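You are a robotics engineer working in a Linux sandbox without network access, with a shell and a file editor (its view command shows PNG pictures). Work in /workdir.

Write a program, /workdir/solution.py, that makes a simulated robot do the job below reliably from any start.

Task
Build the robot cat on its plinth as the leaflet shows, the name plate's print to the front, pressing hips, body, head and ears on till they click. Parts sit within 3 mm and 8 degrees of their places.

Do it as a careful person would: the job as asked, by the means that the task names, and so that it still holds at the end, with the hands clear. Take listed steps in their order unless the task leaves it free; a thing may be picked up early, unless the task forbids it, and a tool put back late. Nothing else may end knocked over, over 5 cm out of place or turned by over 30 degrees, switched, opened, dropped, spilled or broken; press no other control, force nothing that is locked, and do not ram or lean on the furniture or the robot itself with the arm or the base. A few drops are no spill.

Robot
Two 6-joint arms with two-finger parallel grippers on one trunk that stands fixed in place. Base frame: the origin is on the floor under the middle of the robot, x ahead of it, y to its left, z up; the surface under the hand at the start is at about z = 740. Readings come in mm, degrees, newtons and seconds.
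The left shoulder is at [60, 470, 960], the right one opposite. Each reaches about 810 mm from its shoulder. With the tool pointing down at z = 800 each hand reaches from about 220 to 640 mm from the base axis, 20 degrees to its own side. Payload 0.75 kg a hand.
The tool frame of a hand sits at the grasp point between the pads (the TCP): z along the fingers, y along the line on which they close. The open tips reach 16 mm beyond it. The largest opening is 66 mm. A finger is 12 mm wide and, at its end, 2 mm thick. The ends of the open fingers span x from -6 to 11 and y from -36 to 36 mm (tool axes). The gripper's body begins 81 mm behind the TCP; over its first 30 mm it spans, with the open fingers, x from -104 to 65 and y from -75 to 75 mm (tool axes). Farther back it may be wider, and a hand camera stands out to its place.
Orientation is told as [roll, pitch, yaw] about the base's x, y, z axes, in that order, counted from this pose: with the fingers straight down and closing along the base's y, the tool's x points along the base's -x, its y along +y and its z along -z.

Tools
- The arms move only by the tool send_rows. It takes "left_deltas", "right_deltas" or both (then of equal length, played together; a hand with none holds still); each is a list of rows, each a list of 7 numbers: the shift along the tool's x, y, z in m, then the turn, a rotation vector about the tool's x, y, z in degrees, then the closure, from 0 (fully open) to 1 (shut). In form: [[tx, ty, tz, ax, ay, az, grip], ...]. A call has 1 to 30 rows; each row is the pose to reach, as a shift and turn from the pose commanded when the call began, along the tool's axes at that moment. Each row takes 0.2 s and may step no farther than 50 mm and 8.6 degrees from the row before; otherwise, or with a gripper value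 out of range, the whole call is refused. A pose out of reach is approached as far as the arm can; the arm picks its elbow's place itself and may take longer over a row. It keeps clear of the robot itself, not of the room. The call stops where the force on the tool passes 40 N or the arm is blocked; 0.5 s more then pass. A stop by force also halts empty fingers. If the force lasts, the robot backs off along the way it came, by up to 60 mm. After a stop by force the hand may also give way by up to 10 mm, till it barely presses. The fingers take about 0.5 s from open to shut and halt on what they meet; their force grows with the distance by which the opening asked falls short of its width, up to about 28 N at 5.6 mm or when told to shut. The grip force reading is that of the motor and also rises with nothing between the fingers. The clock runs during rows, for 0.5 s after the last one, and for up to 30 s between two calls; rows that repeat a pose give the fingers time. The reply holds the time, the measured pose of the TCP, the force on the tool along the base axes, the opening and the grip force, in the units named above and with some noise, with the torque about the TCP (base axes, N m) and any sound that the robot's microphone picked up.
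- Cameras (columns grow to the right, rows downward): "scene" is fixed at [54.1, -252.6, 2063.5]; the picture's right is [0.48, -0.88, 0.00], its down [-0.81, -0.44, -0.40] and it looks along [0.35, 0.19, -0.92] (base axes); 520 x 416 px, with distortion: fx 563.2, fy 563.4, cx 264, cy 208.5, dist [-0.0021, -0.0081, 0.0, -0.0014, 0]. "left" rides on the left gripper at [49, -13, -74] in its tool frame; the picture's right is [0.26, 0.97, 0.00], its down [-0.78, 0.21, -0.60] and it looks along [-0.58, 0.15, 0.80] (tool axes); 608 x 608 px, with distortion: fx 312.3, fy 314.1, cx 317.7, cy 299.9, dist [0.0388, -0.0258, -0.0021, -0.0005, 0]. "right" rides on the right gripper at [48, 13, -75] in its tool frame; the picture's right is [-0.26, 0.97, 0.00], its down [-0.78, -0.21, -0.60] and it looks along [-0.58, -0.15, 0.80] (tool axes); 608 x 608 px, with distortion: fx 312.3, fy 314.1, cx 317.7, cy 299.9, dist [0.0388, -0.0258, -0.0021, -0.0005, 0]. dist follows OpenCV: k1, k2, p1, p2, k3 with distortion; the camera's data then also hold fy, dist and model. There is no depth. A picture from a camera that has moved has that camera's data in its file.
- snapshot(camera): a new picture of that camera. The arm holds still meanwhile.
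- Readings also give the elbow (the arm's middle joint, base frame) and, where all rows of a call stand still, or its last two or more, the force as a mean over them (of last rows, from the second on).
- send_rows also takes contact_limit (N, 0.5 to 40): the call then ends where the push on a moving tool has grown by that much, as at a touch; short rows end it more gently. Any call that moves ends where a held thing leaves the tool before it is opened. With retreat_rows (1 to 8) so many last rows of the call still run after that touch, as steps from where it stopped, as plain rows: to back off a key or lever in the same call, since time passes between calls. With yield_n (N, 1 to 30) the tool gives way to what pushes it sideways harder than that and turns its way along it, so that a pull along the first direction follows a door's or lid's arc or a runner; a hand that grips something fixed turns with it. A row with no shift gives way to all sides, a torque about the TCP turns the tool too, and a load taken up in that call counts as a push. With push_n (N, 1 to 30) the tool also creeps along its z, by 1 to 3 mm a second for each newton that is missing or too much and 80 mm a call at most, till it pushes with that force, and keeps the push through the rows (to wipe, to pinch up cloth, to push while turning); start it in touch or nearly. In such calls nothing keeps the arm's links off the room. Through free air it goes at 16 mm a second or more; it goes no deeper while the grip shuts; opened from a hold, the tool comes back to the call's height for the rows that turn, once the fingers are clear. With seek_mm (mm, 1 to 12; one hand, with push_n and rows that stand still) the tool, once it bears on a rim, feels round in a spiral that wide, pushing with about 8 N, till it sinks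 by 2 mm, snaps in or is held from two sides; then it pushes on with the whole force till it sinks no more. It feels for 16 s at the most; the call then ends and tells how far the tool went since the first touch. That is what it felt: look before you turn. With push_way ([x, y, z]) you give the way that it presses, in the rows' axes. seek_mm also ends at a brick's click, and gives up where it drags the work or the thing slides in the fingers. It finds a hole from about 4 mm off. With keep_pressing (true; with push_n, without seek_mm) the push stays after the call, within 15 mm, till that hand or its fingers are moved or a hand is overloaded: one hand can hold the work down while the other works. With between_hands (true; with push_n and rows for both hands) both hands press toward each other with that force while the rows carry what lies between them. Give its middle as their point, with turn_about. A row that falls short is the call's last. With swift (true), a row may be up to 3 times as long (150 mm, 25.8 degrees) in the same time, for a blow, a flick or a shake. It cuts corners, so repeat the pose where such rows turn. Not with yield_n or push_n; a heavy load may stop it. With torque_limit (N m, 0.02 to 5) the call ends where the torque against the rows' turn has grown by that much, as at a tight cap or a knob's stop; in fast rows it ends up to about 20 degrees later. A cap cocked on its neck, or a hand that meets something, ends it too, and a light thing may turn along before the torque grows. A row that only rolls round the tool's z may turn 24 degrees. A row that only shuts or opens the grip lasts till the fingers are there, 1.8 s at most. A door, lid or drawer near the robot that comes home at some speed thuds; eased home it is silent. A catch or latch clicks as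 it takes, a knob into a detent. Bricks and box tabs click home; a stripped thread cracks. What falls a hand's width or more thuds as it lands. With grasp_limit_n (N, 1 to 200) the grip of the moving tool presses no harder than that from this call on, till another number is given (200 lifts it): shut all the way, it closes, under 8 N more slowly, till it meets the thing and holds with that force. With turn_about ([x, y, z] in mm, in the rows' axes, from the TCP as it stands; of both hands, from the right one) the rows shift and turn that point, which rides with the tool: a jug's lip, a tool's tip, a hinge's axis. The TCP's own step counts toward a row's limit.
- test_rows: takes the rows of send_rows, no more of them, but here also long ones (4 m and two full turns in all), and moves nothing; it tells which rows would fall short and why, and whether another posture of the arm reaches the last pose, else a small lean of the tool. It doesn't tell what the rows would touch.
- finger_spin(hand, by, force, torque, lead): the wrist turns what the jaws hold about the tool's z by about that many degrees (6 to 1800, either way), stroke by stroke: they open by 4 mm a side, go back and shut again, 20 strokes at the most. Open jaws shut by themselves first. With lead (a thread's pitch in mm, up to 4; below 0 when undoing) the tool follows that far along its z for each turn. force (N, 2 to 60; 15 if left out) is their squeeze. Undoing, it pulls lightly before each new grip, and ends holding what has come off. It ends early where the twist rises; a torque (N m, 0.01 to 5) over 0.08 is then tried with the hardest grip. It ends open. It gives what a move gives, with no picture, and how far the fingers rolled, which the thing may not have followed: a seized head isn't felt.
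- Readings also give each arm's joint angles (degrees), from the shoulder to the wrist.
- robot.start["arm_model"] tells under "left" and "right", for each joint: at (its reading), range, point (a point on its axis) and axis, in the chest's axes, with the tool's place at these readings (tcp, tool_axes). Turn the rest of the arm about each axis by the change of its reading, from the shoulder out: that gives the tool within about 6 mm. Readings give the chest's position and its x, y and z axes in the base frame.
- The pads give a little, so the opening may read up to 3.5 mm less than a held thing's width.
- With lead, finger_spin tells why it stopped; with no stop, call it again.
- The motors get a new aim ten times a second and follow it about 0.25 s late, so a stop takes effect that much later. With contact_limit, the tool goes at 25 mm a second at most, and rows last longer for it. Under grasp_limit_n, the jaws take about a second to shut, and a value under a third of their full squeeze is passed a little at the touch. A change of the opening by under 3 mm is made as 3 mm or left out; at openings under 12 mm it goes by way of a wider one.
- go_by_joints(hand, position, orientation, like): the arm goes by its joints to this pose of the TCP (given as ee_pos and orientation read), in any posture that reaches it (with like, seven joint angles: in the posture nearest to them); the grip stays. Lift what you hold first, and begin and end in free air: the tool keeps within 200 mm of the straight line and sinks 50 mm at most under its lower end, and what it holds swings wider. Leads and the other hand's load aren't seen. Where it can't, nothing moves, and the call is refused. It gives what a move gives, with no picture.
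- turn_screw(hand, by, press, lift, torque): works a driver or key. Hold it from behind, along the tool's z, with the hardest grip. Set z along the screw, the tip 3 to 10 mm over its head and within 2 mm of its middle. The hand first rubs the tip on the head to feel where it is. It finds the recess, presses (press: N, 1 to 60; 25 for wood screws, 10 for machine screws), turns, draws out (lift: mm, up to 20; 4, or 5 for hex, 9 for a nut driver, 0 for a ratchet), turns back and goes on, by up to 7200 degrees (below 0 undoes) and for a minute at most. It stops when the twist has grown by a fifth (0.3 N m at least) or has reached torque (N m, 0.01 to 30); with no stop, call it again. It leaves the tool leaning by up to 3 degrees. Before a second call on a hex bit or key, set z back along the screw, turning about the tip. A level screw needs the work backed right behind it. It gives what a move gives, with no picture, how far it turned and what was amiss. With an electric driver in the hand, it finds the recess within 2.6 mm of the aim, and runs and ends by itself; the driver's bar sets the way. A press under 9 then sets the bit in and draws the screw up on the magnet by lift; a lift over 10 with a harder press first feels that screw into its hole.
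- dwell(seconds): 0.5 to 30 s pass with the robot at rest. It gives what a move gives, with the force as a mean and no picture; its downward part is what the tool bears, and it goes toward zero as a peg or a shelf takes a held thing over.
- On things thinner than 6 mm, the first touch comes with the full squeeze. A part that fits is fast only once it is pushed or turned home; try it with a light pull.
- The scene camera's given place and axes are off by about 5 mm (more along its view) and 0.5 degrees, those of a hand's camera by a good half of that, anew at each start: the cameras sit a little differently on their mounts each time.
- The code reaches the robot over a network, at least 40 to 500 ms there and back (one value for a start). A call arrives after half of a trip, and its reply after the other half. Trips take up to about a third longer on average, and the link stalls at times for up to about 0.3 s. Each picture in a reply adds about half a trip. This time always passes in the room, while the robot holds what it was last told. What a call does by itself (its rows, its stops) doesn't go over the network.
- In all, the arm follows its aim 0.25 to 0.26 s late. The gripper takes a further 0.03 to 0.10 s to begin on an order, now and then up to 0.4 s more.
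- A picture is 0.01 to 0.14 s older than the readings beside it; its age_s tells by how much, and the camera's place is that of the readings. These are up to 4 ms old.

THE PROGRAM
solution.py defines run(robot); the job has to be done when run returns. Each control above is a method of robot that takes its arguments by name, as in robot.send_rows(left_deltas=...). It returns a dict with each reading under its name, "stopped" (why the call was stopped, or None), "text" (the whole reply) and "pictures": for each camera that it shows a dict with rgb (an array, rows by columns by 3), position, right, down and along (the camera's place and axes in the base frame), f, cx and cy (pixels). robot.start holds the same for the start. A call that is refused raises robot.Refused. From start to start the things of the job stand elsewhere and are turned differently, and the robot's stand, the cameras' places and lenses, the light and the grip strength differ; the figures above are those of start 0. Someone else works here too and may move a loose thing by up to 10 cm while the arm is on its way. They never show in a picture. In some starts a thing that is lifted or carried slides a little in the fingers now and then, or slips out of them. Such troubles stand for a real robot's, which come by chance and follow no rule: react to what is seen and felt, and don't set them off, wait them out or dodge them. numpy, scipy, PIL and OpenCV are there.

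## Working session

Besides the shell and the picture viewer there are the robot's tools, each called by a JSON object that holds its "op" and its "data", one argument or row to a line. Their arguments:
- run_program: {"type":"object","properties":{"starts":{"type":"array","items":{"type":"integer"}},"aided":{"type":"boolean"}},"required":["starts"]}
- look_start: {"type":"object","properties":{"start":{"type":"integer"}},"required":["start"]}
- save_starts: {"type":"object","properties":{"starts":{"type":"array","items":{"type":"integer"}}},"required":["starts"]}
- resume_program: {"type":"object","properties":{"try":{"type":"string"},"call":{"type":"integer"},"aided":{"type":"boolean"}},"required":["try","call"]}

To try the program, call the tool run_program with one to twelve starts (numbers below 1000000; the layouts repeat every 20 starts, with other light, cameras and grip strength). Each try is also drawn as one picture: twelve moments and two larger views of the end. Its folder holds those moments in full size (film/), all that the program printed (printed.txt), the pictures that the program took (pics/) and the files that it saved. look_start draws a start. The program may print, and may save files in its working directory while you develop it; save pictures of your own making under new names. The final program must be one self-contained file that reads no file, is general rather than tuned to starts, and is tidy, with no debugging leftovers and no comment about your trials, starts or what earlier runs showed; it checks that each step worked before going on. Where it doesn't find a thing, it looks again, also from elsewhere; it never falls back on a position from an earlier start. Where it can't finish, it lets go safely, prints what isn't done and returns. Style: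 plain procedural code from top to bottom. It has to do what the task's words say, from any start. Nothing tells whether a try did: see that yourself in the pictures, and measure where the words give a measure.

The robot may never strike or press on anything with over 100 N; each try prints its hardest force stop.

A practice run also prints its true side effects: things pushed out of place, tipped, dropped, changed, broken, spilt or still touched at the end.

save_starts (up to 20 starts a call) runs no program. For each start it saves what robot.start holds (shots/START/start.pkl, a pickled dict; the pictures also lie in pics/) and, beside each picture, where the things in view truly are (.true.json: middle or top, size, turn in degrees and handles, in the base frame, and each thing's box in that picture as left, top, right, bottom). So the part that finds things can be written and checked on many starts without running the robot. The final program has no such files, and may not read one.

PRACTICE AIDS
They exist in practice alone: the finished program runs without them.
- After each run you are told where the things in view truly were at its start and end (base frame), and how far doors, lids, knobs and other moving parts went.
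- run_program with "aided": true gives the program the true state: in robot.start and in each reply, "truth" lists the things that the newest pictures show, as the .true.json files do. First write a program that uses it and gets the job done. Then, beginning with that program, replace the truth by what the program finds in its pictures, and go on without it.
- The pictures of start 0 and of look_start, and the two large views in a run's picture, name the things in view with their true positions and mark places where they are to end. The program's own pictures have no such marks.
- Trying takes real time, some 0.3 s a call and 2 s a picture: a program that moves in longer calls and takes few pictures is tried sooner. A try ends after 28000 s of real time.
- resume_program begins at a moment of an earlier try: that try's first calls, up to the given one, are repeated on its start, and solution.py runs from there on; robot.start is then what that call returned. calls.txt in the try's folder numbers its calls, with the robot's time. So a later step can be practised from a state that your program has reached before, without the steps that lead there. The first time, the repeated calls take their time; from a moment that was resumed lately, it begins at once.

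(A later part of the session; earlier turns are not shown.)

View /workdir/runs/008_start4/film.png

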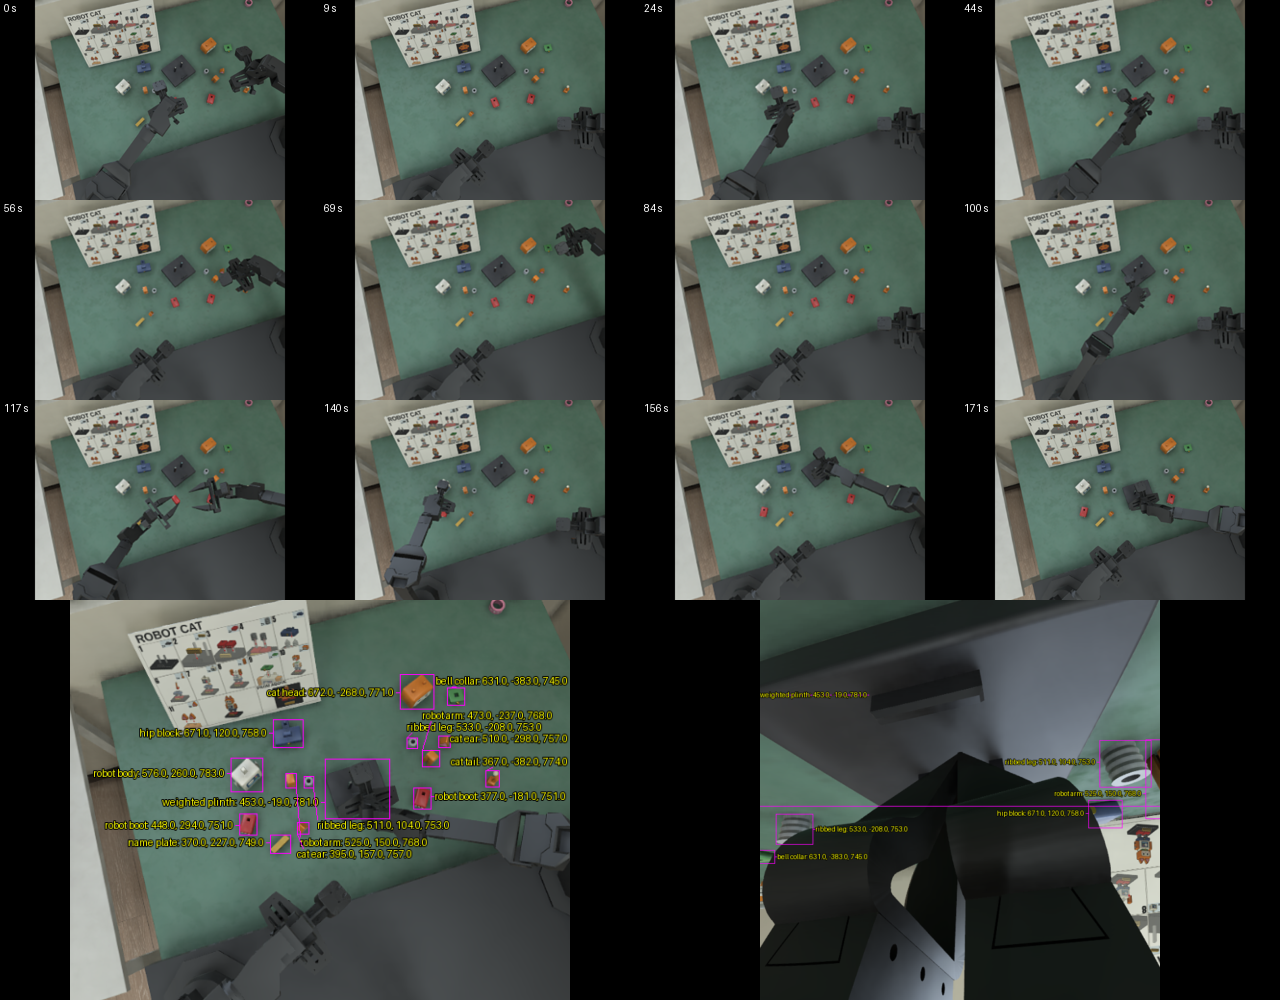

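```bash
cd /workdir && ls src dev runs && wc -l src/*.py && cat src/a_head.py src/b_arm.py src/c_solids.py
```

```text
dev:
base0.py
build.py
cal.pkl
cal0.py
cal1.py
cal2.py
cal3.py
crop.py
ex1.py
ex2.py
ex3.py
ex4.py
ex5.py
ex6.py
fing.py
fric.py
geo.py
kin.py
lay.py
lay2.py
layouts.json
leaf.py
lib.py
par.json
path0.py
pics.py
rec.py
src_old
t.py
t2.py
t3.py

runs:
002_start2
003_start2
004_start2
005_start0
005_start13
005_start6
006_start2
007_start0
007_start13
007_start2
008_start13
008_start4

src:
a_head.py
b_arm.py
c_solids.py
d_parts.py
e_vision.py
f_robot.py
g_paths.py
h_finding.py
i_plan.py
j_carry.py
z_run.py
   77 src/a_head.py
   37 src/b_arm.py
  105 src/c_solids.py
  106 src/d_parts.py
  201 src/e_vision.py
  171 src/f_robot.py
  106 src/g_paths.py
  291 src/h_finding.py
   99 src/i_plan.py
   73 src/j_carry.py
    8 src/z_run.py
 1274 total
"""Builds the robot cat on its plinth with two arms.

Lengths are in mm, angles in degrees, poses are 4 x 4 matrices in the base frame.
A part's own frame sits in the middle of its underside: x to the right as seen
from the front, y to the back, z up.
"""
import itertools

import cv2
import numpy as np
from scipy.optimize import least_squares
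from scipy.spatial import ConvexHull

TABLE = 740.0
UP = np.array([0.0, 0.0, 1.0])


# ---------------------------------------------------------------- poses

def shift(x, y, z):
    T = np.eye(4)
    T[:3, 3] = x, y, z
    return T


def turn(axis, degrees):
    c, s = np.cos(np.radians(degrees)), np.sin(np.radians(degrees))
    i, j = (axis + 1) % 3, (axis + 2) % 3
    T = np.eye(4)
    T[i, i] = T[j, j] = c
    T[i, j], T[j, i] = -s, s
    return T


def frame(x, y, z, origin):
    T = np.eye(4)
    T[:3] = np.array([x, y, z, origin]).T
    return T


def inverse(T):
    V = np.eye(4)
    V[:3, :3] = T[:3, :3].T
    V[:3, 3] = -T[:3, 3] @ T[:3, :3]
    return V


def apply(T, points):
    return np.asarray(points, float) @ T[:3, :3].T + T[:3, 3]


def unit(v):
    return v / (np.linalg.norm(v, axis=-1, keepdims=True) + 1e-12)


def motion(step, pivot):
    """The shift step[:3] with the rotation vector step[3:] about a pivot."""
    T = np.eye(4)
    T[:3, :3] = cv2.Rodrigues(np.radians(np.asarray(step[3:], float)))[0]
    T[:3, 3] = pivot - T[:3, :3] @ pivot + step[:3]
    return T


def step_to(A, B):
    """Shift and rotation vector that take pose A to pose B."""
    R = B[:3, :3] @ A[:3, :3].T
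    return np.r_[B[:3, 3] - A[:3, 3], np.degrees(cv2.Rodrigues(R)[0].ravel())]


def wrap(degrees):
    return (degrees + 180.0) % 360.0 - 180.0


def heading(v):
    return np.degrees(np.arctan2(v[1], v[0]))


# ---------------------------------------------------------------- arm kinematics

HANDS = ("left", "right")
SIDE = {"left": 1.0, "right": -1.0}
OTHER = {"left": "right", "right": "left"}
UPPER_ARM, CRANK, FOREARM, HAND_LENGTH = 300.0, 59.55, 300.0, 199.75
SHOULDER = {"left": np.array([60.0, 470.0, 960.0]), "right": np.array([60.0, -470.0, 960.0])}


def links(hand, q):
    """The frames of the six joints and of the tool."""
    s = -SIDE[hand]
    frames = [shift(*SHOULDER[hand]) @ turn(2, s * q[0])]
    for step in (turn(1, q[1]), shift(CRANK, 0, UPPER_ARM) @ turn(1, q[2]), shift(0, 0, FOREARM) @ turn(2, s * q[3]),
                 turn(1, q[4]), turn(2, s * q[5]), shift(0, 0, HAND_LENGTH)):
        frames.append(frames[-1] @ step)
    return frames


def joints_for(hand, T):
    """Joint angles of an ideal arm for one tool pose or an array of them; nan where out of reach."""
    s, R = -SIDE[hand], T[..., :3, :3]
    wrist = T[..., :3, 3] - R[..., 2] * HAND_LENGTH - SHOULDER[hand]
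    a, d = np.hypot(UPPER_ARM, CRANK), np.linalg.norm(wrist, axis=-1)
    d = np.where((d < a + FOREARM) & (d > 50), d, np.nan)
    swing = np.arctan2(wrist[..., 1], wrist[..., 0])
    lean = np.arccos(wrist[..., 2] / d) - np.arccos((a * a + d * d - FOREARM ** 2) / (2 * a * d))
    bend = np.pi - np.arccos((a * a + FOREARM ** 2 - d * d) / (2 * a * FOREARM))
    crank = np.arctan2(CRANK, UPPER_ARM)
    z = np.stack([np.cos(swing) * np.sin(lean + bend), np.sin(swing) * np.sin(lean + bend), np.cos(lean + bend)], -1)
    y = np.stack([-np.sin(swing), np.cos(swing), 0 * swing], -1)
    M = np.stack([np.cross(y, z), y, z], -2) @ R
    return np.degrees(np.stack([s * swing, lean - crank, bend + crank, s * np.arctan2(M[..., 1, 2], M[..., 0, 2]),
                                np.arccos(np.clip(M[..., 2, 2], -1, 1)),
                                s * np.arctan2(M[..., 2, 1], -M[..., 2, 0])], -1))


# ---------------------------------------------------------------- solid models

PRINT, RED, ORANGE, BRASS, GREEN, BLUE, WHITE, GREY, DARK, STEEL = range(10)
SIGNS = np.array(list(itertools.product((-1.0, 1.0), repeat=3)))
WAYS = unit(np.array([w for w in itertools.product((-1.0, 0.0, 1.0), repeat=3) if any(w)]))


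def block(x, y, z, width, depth, height, radius=0.0):
    """Corner points of a block with rounded edges whose underside's middle is x, y, z."""
    a, b = (g.ravel() for g in np.meshgrid(*[np.radians([0, 22.5, 45, 67.5, 90])] * 2))
    corner = np.c_[np.cos(a) * np.cos(b), np.sin(a) * np.cos(b), np.sin(b)][:21 if radius else 1]
    corner = (corner - 1) * radius + np.array([width, depth, height]) / 2
    return (SIGNS[:, None] * corner).reshape(-1, 3) + [x, y, z + height / 2]


def ball(x, y, z, radius):
    return block(x, y, z - radius, 2 * radius, 2 * radius, 2 * radius, radius - 0.01)


def peg(x, y, z, width, depth, height, bevel, lead):
    """A square peg that narrows by bevel a side over its last lead."""
    return np.vstack([block(x, y, z, width, depth, height - lead),
                      block(x, y, z + 1, width - 2 * bevel, depth - 2 * bevel, height - 1)])


def loop(axis, middle, first, second, radius=0.0):
    """Points round a rounded rectangle that lies across an axis."""
    points = []
    for quarter, (u, v) in enumerate(((1, 1), (-1, 1), (-1, -1), (1, -1))):
        for a in np.radians(90 * quarter + np.linspace(0, 90, 7 if radius else 1)):
            flat = [u * (first / 2 - radius) + radius * np.cos(a), v * (second / 2 - radius) + radius * np.sin(a)]
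            points.append(np.insert(flat, axis, 0.0) + middle)
    return np.array(points)


def circle(axis, middle, diameter):
    return loop(axis, middle, diameter, diameter, diameter / 2)


def box(pose, low, high):
    """An obstacle: the way into its frame, and its half sizes."""
    low, high = np.asarray(low, float), np.asarray(high, float)
    return inverse(pose @ shift(*(low + high) / 2)), (high - low) / 2


def surface_dots(solids, marks, count=300):
    """Evenly spread points of the unprinted surface, with normals as long as the area that each stands for."""
    hulls = [ConvexHull(cloud) for _, cloud in solids]
    corners = np.vstack([hull.points[hull.simplices] for hull in hulls])
    normals = np.vstack([hull.equations[:, :3] for hull in hulls])
    area = np.cumsum(np.linalg.norm(np.cross(corners[:, 1] - corners[:, 0], corners[:, 2] - corners[:, 0]), axis=1)) / 2
    k = np.searchsorted(area, (np.arange(count) + 0.5) / count * area[-1])
    dots = np.einsum("ni,nij->nj", np.random.default_rng(0).dirichlet([1, 1, 1], count), corners[k])
    bare = np.ones(count, bool)
    for _, line in marks:
        bare &= ((dots < line.min(0) - 0.5) | (dots > line.max(0) + 0.5)).any(1)
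    return dots[bare], normals[k][bare] * area[-1] / count


def make_model(solids, marks=()):
    """Edges and faces of convex solids (colour, points), and of lines on them (normal, points)."""
    edges, bodies, points = [], [], []
    for owner, (colour, cloud) in enumerate(solids):
        hull, first = ConvexHull(cloud), sum(map(len, points))
        normals = hull.equations[:, :3]
        i, k = np.nonzero(hull.neighbors > np.arange(len(normals))[:, None])
        j = hull.neighbors[i, k]
        fold = (normals[i] * normals[j]).sum(1)
        ends = [hull.simplices[i, (k + n) % 3] + first for n in (1, 2)]
        edges.append(np.c_[ends[0], ends[1], normals[i], normals[j], fold < 0.9,
                           np.tile([colour, owner], (len(i), 1))][fold < 0.99999])
        planes = np.unique(hull.equations.round(4), axis=0)
        if len(planes) > 30:
            planes = np.c_[WAYS, -(cloud @ WAYS.T).max(0)]
        middle = (cloud.min(0) + cloud.max(0)) / 2
        bodies.append(dict(colour=colour, points=cloud[hull.vertices], planes=planes, middle=middle,
                           radius=np.linalg.norm(cloud - middle, axis=1).max()))
        points.append(cloud)
    for normal, line in marks:
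        ends = np.arange(len(line)) + sum(map(len, points))
        edges.append(np.c_[ends, np.roll(ends, 1), np.tile([*normal, *normal, 1, PRINT, -1], (len(line), 1))])
        points.append(line)
    edges, paint = np.vstack(edges), solids[0][0]
    dots, facing = surface_dots([solid for solid in solids if solid[0] == paint], marks)
    return dict(points=np.vstack(points), solids=bodies, ends=edges[:, :2].astype(int), one=edges[:, 2:5],
                other=edges[:, 5:8], sharp=edges[:, 8] > 0, colour=edges[:, 9].astype(int),
                owner=edges[:, 10].astype(int), paint=paint, dots=dots, facing=facing, middle=dots.mean(0))


def rests(model):
    """The ways in which a model can lie on the table, upright first, with its middle over the origin."""
    hull, found = ConvexHull(model["points"]), []
    corners = hull.points[hull.simplices]
    areas = np.linalg.norm(np.cross(corners[:, 1] - corners[:, 0], corners[:, 2] - corners[:, 0]), axis=1) / 2
    for down in [-UP] + [hull.equations[k, :3] for k in np.argsort(-areas) if areas[k] > 70]:
        depth = (model["points"] - model["middle"]) @ down
        foot = model["middle"] + down * depth.max()
        steady = (hull.equations[:, :3] @ foot + hull.equations[:, 3]).max() < 0.3
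        if not found or steady and all(T[2, :3] @ down > -0.985 for T in found):
            x = np.eye(3)[np.argmin(np.abs(down))]
            x = unit(x - down * (x @ down))
            found.append(shift(0, 0, TABLE) @ inverse(frame(x, np.cross(x, down), -down, foot)))
    return found
```

```bash
cd /workdir && cat src/d_parts.py src/e_vision.py
```

```text
# ---------------------------------------------------------------- the kit and the gripper

FRONT = (0, -1, 0)
MODELS = {
    "plinth": make_model(
        [(DARK, block(0, 0, 2, 150, 128, 20, 3)), (DARK, block(0, 0, 0, 120, 100, 2)),
         (DARK, block(0, -49, 22, 40, 6, 8))] + [(STEEL, peg(x, 8, 22, 8, 8, 61, 1.3, 2.4)) for x in (-22, 22)]),
    "head": make_model(
        [(ORANGE, block(0, 0, 0, 76, 52, 54, 7.3))] + [(ORANGE, peg(x, 0, 54, 8, 8, 9, 1.5, 2.3)) for x in (-20, 20)],
        [(FRONT, loop(1, [0, -26, 25.7], 60.2, 38.2, 11.4))]
        + [(FRONT, circle(1, [x, -26, 30], 10.3)) for x in (-13.8, 13.8)]),
    "hips": make_model(
        [(BLUE, block(0, 0, 0, 78, 44, 22, 4.1)), (BLUE, peg(0, 0, 22, 24, 12, 14, 2, 3)),
         (BLUE, block(0, 34, 0, 22, 36, 7, 2)), (BLUE, peg(0, 40, 7, 8, 8, 14, 1.5, 2.4)),
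         (STEEL, np.vstack([circle(1, [0, y, 11], 11.5) for y in (-22, -23.5)]))]),
    "boot": make_model(
        [(RED, block(0, 0, 0, 36, 52, 22, 5.2))] + [(WHITE, ball(x, -23.5, 10, 4)) for x in (-9, 0, 9)],
        [(UP, loop(2, [0, 10, 22], 8.6, 8.6))]),
    "collar": make_model(
        [(GREEN, block(0, 0, 0, 44, 40, 10, 3)), (STEEL, ball(0, -23.5, 5, 4.8))],
        [(UP, loop(2, [0, 0, 10], 12.6, 12.6))]),
    "plate": make_model(
        [(BRASS, block(0, 0, 0, 56, 16, 17.8))],
        [(FRONT, loop(1, [-8.6, -8, 8.4], 11.3, 9.3)), (FRONT, loop(1, [7.1, -8, 8.4], 13.8, 9.3))]),
    "arm": make_model(
        [(ORANGE, block(0, 0, 0, 22, 28, 56, 3)),
         (STEEL, np.vstack([circle(0, [x, 0, 43.7], 16) for x in (11, 11.9)]))],
        [((-1, 0, 0), loop(0, [-11, 0, 23.9], 5.6, 47.8))]),
    "tail": make_model(
        [(ORANGE, block(0, 0, 0, 22, 22, 20, 3.1)),
         (ORANGE, np.vstack([circle(2, [0, -2.6, z], 11) for z in (19, 40.8)])),
         (ORANGE, np.vstack([circle(2, [0, 0, 0], 1) * [11, 12.8, 1] + end for end in ([0, -2.6, 40.8], [0, 13.4, 67.2])])),
         (WHITE, ball(0, 13.4, 67.2, 7))]),
    "ear": make_model(
        [(ORANGE, np.vstack([block(0, 0, 0, 26, 18, 10.2), block(0, 0, 1, 3.1, 18, 33)]))],
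        [(FRONT, np.array([[x, -9, z] for x, z in ((-9, 3.2), (9, 3.2), (9, 10), (0, 27.6), (-9, 10))]))]),
    "body": make_model(
        [(WHITE, block(0, 0, 0, 66, 48, 62, 4.1)), (WHITE, peg(0, 0, 62, 12, 12, 24, 2, 3))]
        + [(WHITE, peg(x, 0, 16, 4, 12, 34, 1, 3)) for x in (-39, 39)],
        [(FRONT, loop(1, [0, -24, 29.7], 46, 40, 5)), (FRONT, circle(1, [-7.8, -24, 34.2], 21.5)),
         (FRONT, loop(1, [0, -24, 16.7], 37, 5))]),
    "leg": make_model(
        [(GREY, np.vstack([circle(2, [0, 0, z], 25) for z in (0, 26)]))],
        [(UP, circle(2, [0, 0, 26], 12)), (-UP, circle(2, [0, 0, 0], 12))]),
}
RESTS = {kind: rests(model) for kind, model in MODELS.items()}

# The leaflet's steps: each part with its seat in the plinth's frame.
STEPS = [("plate", shift(0, -49, 22)), ("boot", shift(-22, -2, 22)), ("boot", shift(22, -2, 22)),
         ("leg", shift(-22, 8, 44)), ("leg", shift(22, 8, 44)), ("hips", shift(0, 8, 70)), ("tail", shift(0, 48, 77)),
         ("body", shift(0, 8, 92)), ("arm", shift(-44.4, 8, 94) @ turn(2, 180)), ("arm", shift(44.4, 8, 94)),
         ("collar", shift(0, 8, 154)), ("head", shift(0, 8, 164)), ("ear", shift(-20, 8, 218)), ("ear", shift(20, 8, 218))]
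# How far above its seat a part first meets what it goes onto, and which parts click.
DEPTH = dict(plate=9, boot=61, leg=39, hips=13, tail=14, body=14, arm=48, collar=24, head=14, ear=9)
CLICKS = ("hips", "body", "head", "ear")

# Where a part can be pinched: the point, the axis along which the fingers close, the width there, and a cost.
HOLDS = {
    "plinth": [((0, 8, 45), 0, 52, 0), ((-22, 8, 45), 1, 8, 2), ((22, 8, 45), 1, 8, 2)],
    "plate": [((0, 0, 10), 1, 16, 0), ((0, 0, 10), 0, 56, 3), ((0, 0, 9), 2, 18, 1)],
    "boot": [((0, 0, 12), 1, 52, 0), ((0, 6, 12), 0, 36, 0), ((0, -8, 11), 2, 22, 0)],
    "leg": [((0, 0, 14), 1, 25, 0), ((0, 0, 14), 0, 25, 0)],
    "hips": [((0, 0, 32), 1, 12, 0), ((0, 0, 32), 0, 24, 0), ((0, 0, 17), 1, 44, 0.5)],
    "tail": [((0, 0, 11), 0, 22, 0), ((0, 0, 11), 1, 22, 0), ((0, -2.6, 31), 0, 11, 2), ((0, -2.6, 31), 1, 11, 2)],
    "body": [((0, 0, 48), 1, 48, 0), ((0, 0, 34), 1, 48, 0.3), ((0, 0, 72), 0, 12, 1), ((0, 0, 72), 1, 12, 1)],
    "arm": [((2, 0, 32), 1, 28, 0), ((2, 0, 44), 1, 28, 0.5), ((0, 0, 30), 0, 22, 1)],
    "collar": [((0, 0, 8), 0, 44, 0), ((-14, 0, 8), 1, 40, 2), ((14, 0, 8), 1, 40, 2)],
    "head": [((0, 0, 36), 1, 52, 0), ((0, 0, 63), 0, 48, 3)],
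    "ear": [((0, 0, 13), 1, 18, 0), ((0, 0, 9), 0, 26, 2)],
}

# One finger's cross sections from its tip on: z, the span in x, and the span outward from the gap.
FINGER = np.array([[16, -1.72, 8.24, 0, 1.8], [-30, -17.69, 17.55, 4.28, 21.56], [-50, -23, 28, 6, 25],
                   [-62, -23, 22, 7, 27], [-81, -23, 22, 7, 27]])
PAD = np.array([3.0, 0.0, 10.5])
WIDEST = 66.0
# Rail, hand camera, camera housing and wrist, as boxes in the tool's frame.
HOUSING = [((-28, -75, -111), (28, 75, -81)), ((20, -28, -105), (66, 28, -64)), ((-104, -25, -135), (-20, 25, -81)),
           ((-135, -25, -165), (-40, 25, -111)), ((-40, -40, -235), (40, 40, -111))]


def finger_points(sections, side, gap):
    return np.array([[x, side * (y + gap / 2), z] for z, *spans in sections for x in spans[:2] for y in spans[2:]])


def box_points(low, high, spacing):
    """A grid of points on the faces of a box."""
    lines = [np.linspace(a, b, int(np.ceil((b - a) / spacing)) + 1) for a, b in zip(low, high)]
    points = np.array(list(itertools.product(*lines)))
    return points[((points == low) | (points == high)).any(1)]


def gripper_probes():
    """Points of the shut gripper, the way each goes as it opens, and the room that each needs around it."""
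    heights = np.array([16, 10, 3, -5, -15, -27, -40, -52, -68])
    sections = np.array([np.interp(-heights, -FINGER[:, 0], column) for column in FINGER.T]).T
    rows = [[x, side * y, z, side / 2, (16 - z) / 30] for side in (-1, 1) for z, x0, x1, y0, y1 in sections
            for x in np.linspace(x0, x1, 2 + int((x1 - x0) / 13)) for y in (y0, y1)]
    rows += [[*point, 0, 4] for low, high in HOUSING for point in box_points(low, high, 30)]
    rows = np.array(rows)
    return rows[:, :3], rows[:, 3:4] * [0, 1, 0], rows[:, 4]


PROBES, PROBE_WAYS, PROBE_ROOM = gripper_probes()


# ---------------------------------------------------------------- fitting models to pictures

# Direction of each colour in the plane of log(R / G) and log(B / G), its spread and its least strength.
HUES = {RED: (-2, 20, 0.2), ORANGE: (-55, 17, 0.18), BRASS: (-77, 13, 0.2),
        GREEN: (-138, 16, 0.4), BLUE: (110, 24, 0.14)}
CONTRAST = np.array([[0.33, 0.34, 0.33], [1.1, -1.1, 0.0], [-0.4, -0.4, 0.8]], np.float32)


def likeness(rgb, colour):
    """How well pixels match a colour, from 0 to 1."""
    if colour in (PRINT, STEEL):
        return np.ones(rgb.shape[:-1], np.float32)
    g = rgb[..., 1] + 8
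    a, b = np.log((rgb[..., 0] + 8) / g), np.log((rgb[..., 2] + 8) / g)
    if colour in HUES:
        hue, spread, least = HUES[colour]
        off = np.abs(wrap(np.degrees(np.arctan2(b, a)) - hue))
        return np.clip((spread - off) / 8 + 0.5, 0, 1) * np.clip((np.hypot(a, b) - least) / 0.12 + 0.5, 0, 1)
    plain = np.clip((0.17 - np.hypot(a - 0.01, b - (-0.03 if colour == WHITE else 0.04))) / 0.08 + 0.5, 0, 1)
    low, high = {WHITE: (75, 400), GREY: (55, 400), DARK: (-50, 190)}[colour]
    return plain * np.clip(np.minimum(g - low, high - g) / 30 + 0.5, 0, 1)


def project(view, points):
    """Pixels of points that are given in the camera's frame."""
    z = np.maximum(points[..., 2], 1.0)
    x, y = points[..., 0] / z, points[..., 1] / z
    k1, k2, p1, p2 = view["dist"][:4]
    r = np.minimum(x * x + y * y, 2.0)
    grow = 1 + k1 * r + k2 * r * r + 2 * p1 * np.clip(y, -2, 2) + 2 * p2 * np.clip(x, -2, 2)
    return np.stack([(x * grow + p2 * r) * view["f"] + view["cx"], (y * grow + p1 * r) * view["fy"] + view["cy"]], -1)


def sample(image, pixels):
    at = np.clip(pixels + 0.5, 0, np.array(image.shape[1::-1]) - 1).astype(int)
    return image[at[..., 1], at[..., 0]]


def edge_points(model, eye, spacing):
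    """Points along the outline and the creases of a model as an eye in its frame sees them."""
    a, b = model["points"][model["ends"].T]
    front, back = (((eye - a) * model[side]).sum(1) for side in ("one", "other"))
    rim = (front > 0) != (back > 0)
    away = np.linalg.norm((a + b) / 2 - eye, axis=1)
    shown = rim | (model["sharp"] & (np.minimum(front, back) > 0.12 * away))
    length = np.linalg.norm(np.cross(b - a, a - eye), axis=1) / away ** 2 * shown
    total = np.cumsum(length)
    at = np.arange(spacing / 2, total[-1], spacing)
    k = np.searchsorted(total, at)
    points = b[k] + (a[k] - b[k]) * ((total[k] - at) / length[k])[:, None]
    out = unit(np.cross(b[k] - a[k], points - eye))
    out *= np.where((out * (model["one"][k] + model["other"][k])).sum(1) < 0, -1.0, 1.0)[:, None]
    return dict(points=points, out=out, colour=np.where(rim[k], model["colour"][k], PRINT),
                owner=model["owner"][k], edge=k)


def crossings(model, eye, points):
    """For each solid of a model: the sight lines that meet it, and at what share of their length."""
    rays = points - eye
    ways = unit(rays)
    for owner, solid in enumerate(model["solids"]):
        to = solid["middle"] - eye
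        near = np.nonzero(to @ to - (ways @ to) ** 2 < solid["radius"] ** 2)[0]
        if len(near):
            planes = solid["planes"]
            rate = rays[near] @ planes[:, :3].T + 1e-9
            share = (-0.3 - planes[:, 3] - planes[:, :3] @ eye) / rate
            enter = np.where(rate < 0, share, 0.0).max(1)
            met = enter < np.where(rate > 0, share, np.inf).min(1)
            yield owner, near[met], enter[met]


def visible_edges(view, camera, items, poses, spacing):
    """The edge points of the measured items that no item hides."""
    eye, found = camera[:3, 3], []
    for number, (item, T) in enumerate(zip(items, poses)):
        if item["weight"]:
            e = edge_points(item["model"], apply(inverse(T), eye), spacing / view["f"])
            found.append(dict(e, points=apply(T, e["points"]), out=e["out"] @ T[:3, :3].T,
                              item=np.full(len(e["owner"]), number)))
    e = {key: np.concatenate([f[key] for f in found]) for key in found[0]}
    seen = apply(inverse(camera), e["points"])
    keep = (seen[:, 2] > 15) & sample(view["clear"], project(view, seen))
    e = {key: value[keep] for key, value in e.items()}
    keep, e["backed"] = np.ones(len(e["item"]), bool), np.zeros(len(e["item"]), bool)
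    for number, (item, T) in enumerate(zip(items, poses)):
        V = inverse(T)
        for owner, met, share in crossings(item["model"], apply(V, eye), apply(V, e["points"])):
            foreign = (e["item"][met] != number) | (e["owner"][met] != owner)
            keep[met[foreign & (share < 1)]] = False
            e["backed"][met[foreign & (e["colour"][met] == item["model"]["solids"][owner]["colour"])]] = True
    return {key: value[keep] for key, value in e.items()}


def find_edges(view, camera, e, reach):
    """Adds to edge points where the picture has edges across them, and how good those are."""
    V = inverse(camera)
    seen = apply(V, e["points"])
    pixels = project(view, seen)
    slope = np.stack([project(view, seen + 0.1 * V[:3, k]) - pixels for k in range(3)], -1) / 0.1
    along = unit(np.einsum("nij,nj->ni", slope, np.cross(e["out"], e["points"] - camera[:3, 3])))
    across = along[:, ::-1] * [1, -1]
    across *= np.sign(np.einsum("ni,nij,nj->n", across, slope, e["out"]) + 1e-9)[:, None]
    steps = np.arange(-reach - 3, reach + 4)
    line = pixels[:, None] + steps[:, None] * across[:, None]
    rgb = sum(cv2.remap(view["image"], (line + side * along[:, None]).astype(np.float32), None, cv2.INTER_LINEAR,
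                        borderMode=cv2.BORDER_REPLICATE).astype(np.float32) for side in (-1.5, 0, 1.5)) / 3
    change = np.linalg.norm((rgb[:, 3:-1] - rgb[:, 1:-3]) @ CONTRAST.T, axis=2)
    before, here, after = change[:, :-2], change[:, 1:-1], change[:, 2:]
    strength = (here / (0.07 * rgb[:, 3:-3].mean(2) + 4)) ** 2
    good = np.where((here > before) & (here >= after), strength / (1 + strength), 0.0)
    for colour in set(e["colour"]) - {PRINT, STEEL}:
        k = e["colour"] == colour
        like = likeness(rgb[k], colour)
        good[k] *= (0.25 + 0.75 * like[:, :-6]) * (1 - 0.75 * like[:, 6:] * ~e["backed"][k, None])
    good[(e["colour"] == PRINT) | (e["colour"] == STEEL) | e["backed"]] *= 0.6
    where = steps[3:-3] + np.clip((after - before) / np.maximum(4 * here - 2 * before - 2 * after, 1e-3), -0.5, 0.5)
    best = np.argsort(-good, axis=1)[:, :5]
    e.update(pixels=pixels, across=across, pull=np.einsum("ni,nij->nj", across, slope),
             where=np.take_along_axis(where, best, 1), good=np.take_along_axis(good, best, 1))


def freedom(pivot, spread):
    """A rigid motion about a pivot: the usual sizes of its shifts and turns, or a matrix of such motions."""
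    spread = np.asarray(spread, float)
    return np.array(pivot, float), np.diag(spread)[:, spread > 0] if spread.ndim == 1 else spread


def moved(thing, columns, x):
    T = thing["pose"]
    for name, (pivot, basis) in thing["free"].items():
        T = motion(basis @ x[columns[name]], pivot) @ T
    return T


def measure(views, items, columns, x, reach, spacing):
    """Edge findings in all views, with the pixels that they move by for each unknown."""
    poses, found = [moved(item, columns, x) for item in items], []
    for number, view in enumerate(views):
        camera = moved(view, columns, x)
        e = visible_edges(view, camera, items, poses, spacing)
        if not len(e["item"]):
            continue
        find_edges(view, camera, e, reach)
        rate = np.zeros((len(e["item"]), len(x)), np.float32)
        movers = [(item, e["item"] == k, 1) for k, item in enumerate(items) if item["weight"]]
        for thing, rows, sign in movers + [(view, e["item"] >= 0, -1)]:
            for name, (pivot, basis) in thing["free"].items():
                lever, pull = e["points"][rows] - pivot - (basis @ x[columns[name]])[:3], e["pull"][rows]
                rate[rows, columns[name]] += sign * np.c_[pull, np.radians(np.cross(lever, pull))] @ basis
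        found.append(dict(e, rate=rate, view=np.full(len(rate), number),
                          weight=np.array([item["weight"] for item in items])[e["item"]] * spacing / 12))
    return {key: np.concatenate([f[key] for f in found]) for key in found[0]} if found else None


def best_start(e, x, reach):
    """Among many likely changes of the unknowns, the one that puts the most points near edges."""
    bins = np.arange(-reach - 4, reach + 5)
    near = (e["good"][:, :, None] * np.exp(-(e["where"][:, :, None] - bins) ** 2 / 10)).max(1) * e["weight"][:, None]
    draws = np.random.default_rng(0).normal(size=(3, 300, len(x)))
    draws[:, 0] = 0
    best = np.zeros(len(x))
    for size, draw in zip((0.9, 0.5, 0.25), draws):
        tries = best + size * draw
        at = np.clip(e["rate"] @ tries.T - bins[0] + 0.5, 0, len(bins) - 1).astype(int)
        best = tries[np.argmax(np.take_along_axis(near, at, 1).sum(0) - 0.1 * ((x + tries) ** 2).sum(1))]
    return best


def fit(views, items, reach=12):
    """Moves items and cameras within their freedoms till the models' edges lie on those in the views.

    Freedoms of the same name move together. Items of weight 0 only hide others.
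    """
    sizes = {name: basis.shape[1] for thing in views + items for name, (_, basis) in thing["free"].items()}
    columns = {name: slice(end - sizes[name], end) for name, end in zip(sizes, np.cumsum(list(sizes.values())))}
    x = np.zeros(sum(sizes.values()))
    sure = np.eye(len(x))
    count, support = np.zeros((2, len(views), len(items)))
    rounds = [(reach, 6.0, (3.0, 2.5, 2.0, 2.0)), (7, 4.0, (2.5, 2.0, 1.5, 1.2)), (4, 3.0, (1.2, 1.0, 0.8, 0.8))]
    for number, (width, spacing, blurs) in enumerate(rounds if reach > 7 else rounds[1:]):
        e = measure(views, items, columns, x, width, spacing)
        if e is None:
            break
        change = best_start(e, x, width) if width > 7 and len(x) < 20 else np.zeros(len(x))
        for blur in blurs:
            miss = e["where"] - (e["rate"] @ change)[:, None]
            vote = e["good"] * np.exp(-miss ** 2 / (2 * blur ** 2))
            trust = e["weight"] / (vote.sum(1) + 0.12) / (0.6 * blur) ** 2
            sure = (e["rate"].T * (trust * vote.sum(1))) @ e["rate"] + np.eye(len(x))
            change += np.linalg.solve(sure, e["rate"].T @ (trust * (vote * miss).sum(1)) - x - change)
        x = x + change
        hit = ((np.abs(e["where"] - (e["rate"] @ change)[:, None]) < 1.3) * e["good"]).max(1) > 0.15
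        count[:], support[:] = 0, 0
        np.add.at(count, (e["view"], e["item"]), 1)
        np.add.at(support, (e["view"], e["item"]), hit)
    return dict(poses=[moved(item, columns, x) for item in items], count=count, support=support,
                cameras=[moved(view, columns, x) for view in views], sure=sure,
                x={name: x[where] for name, where in columns.items()})
```

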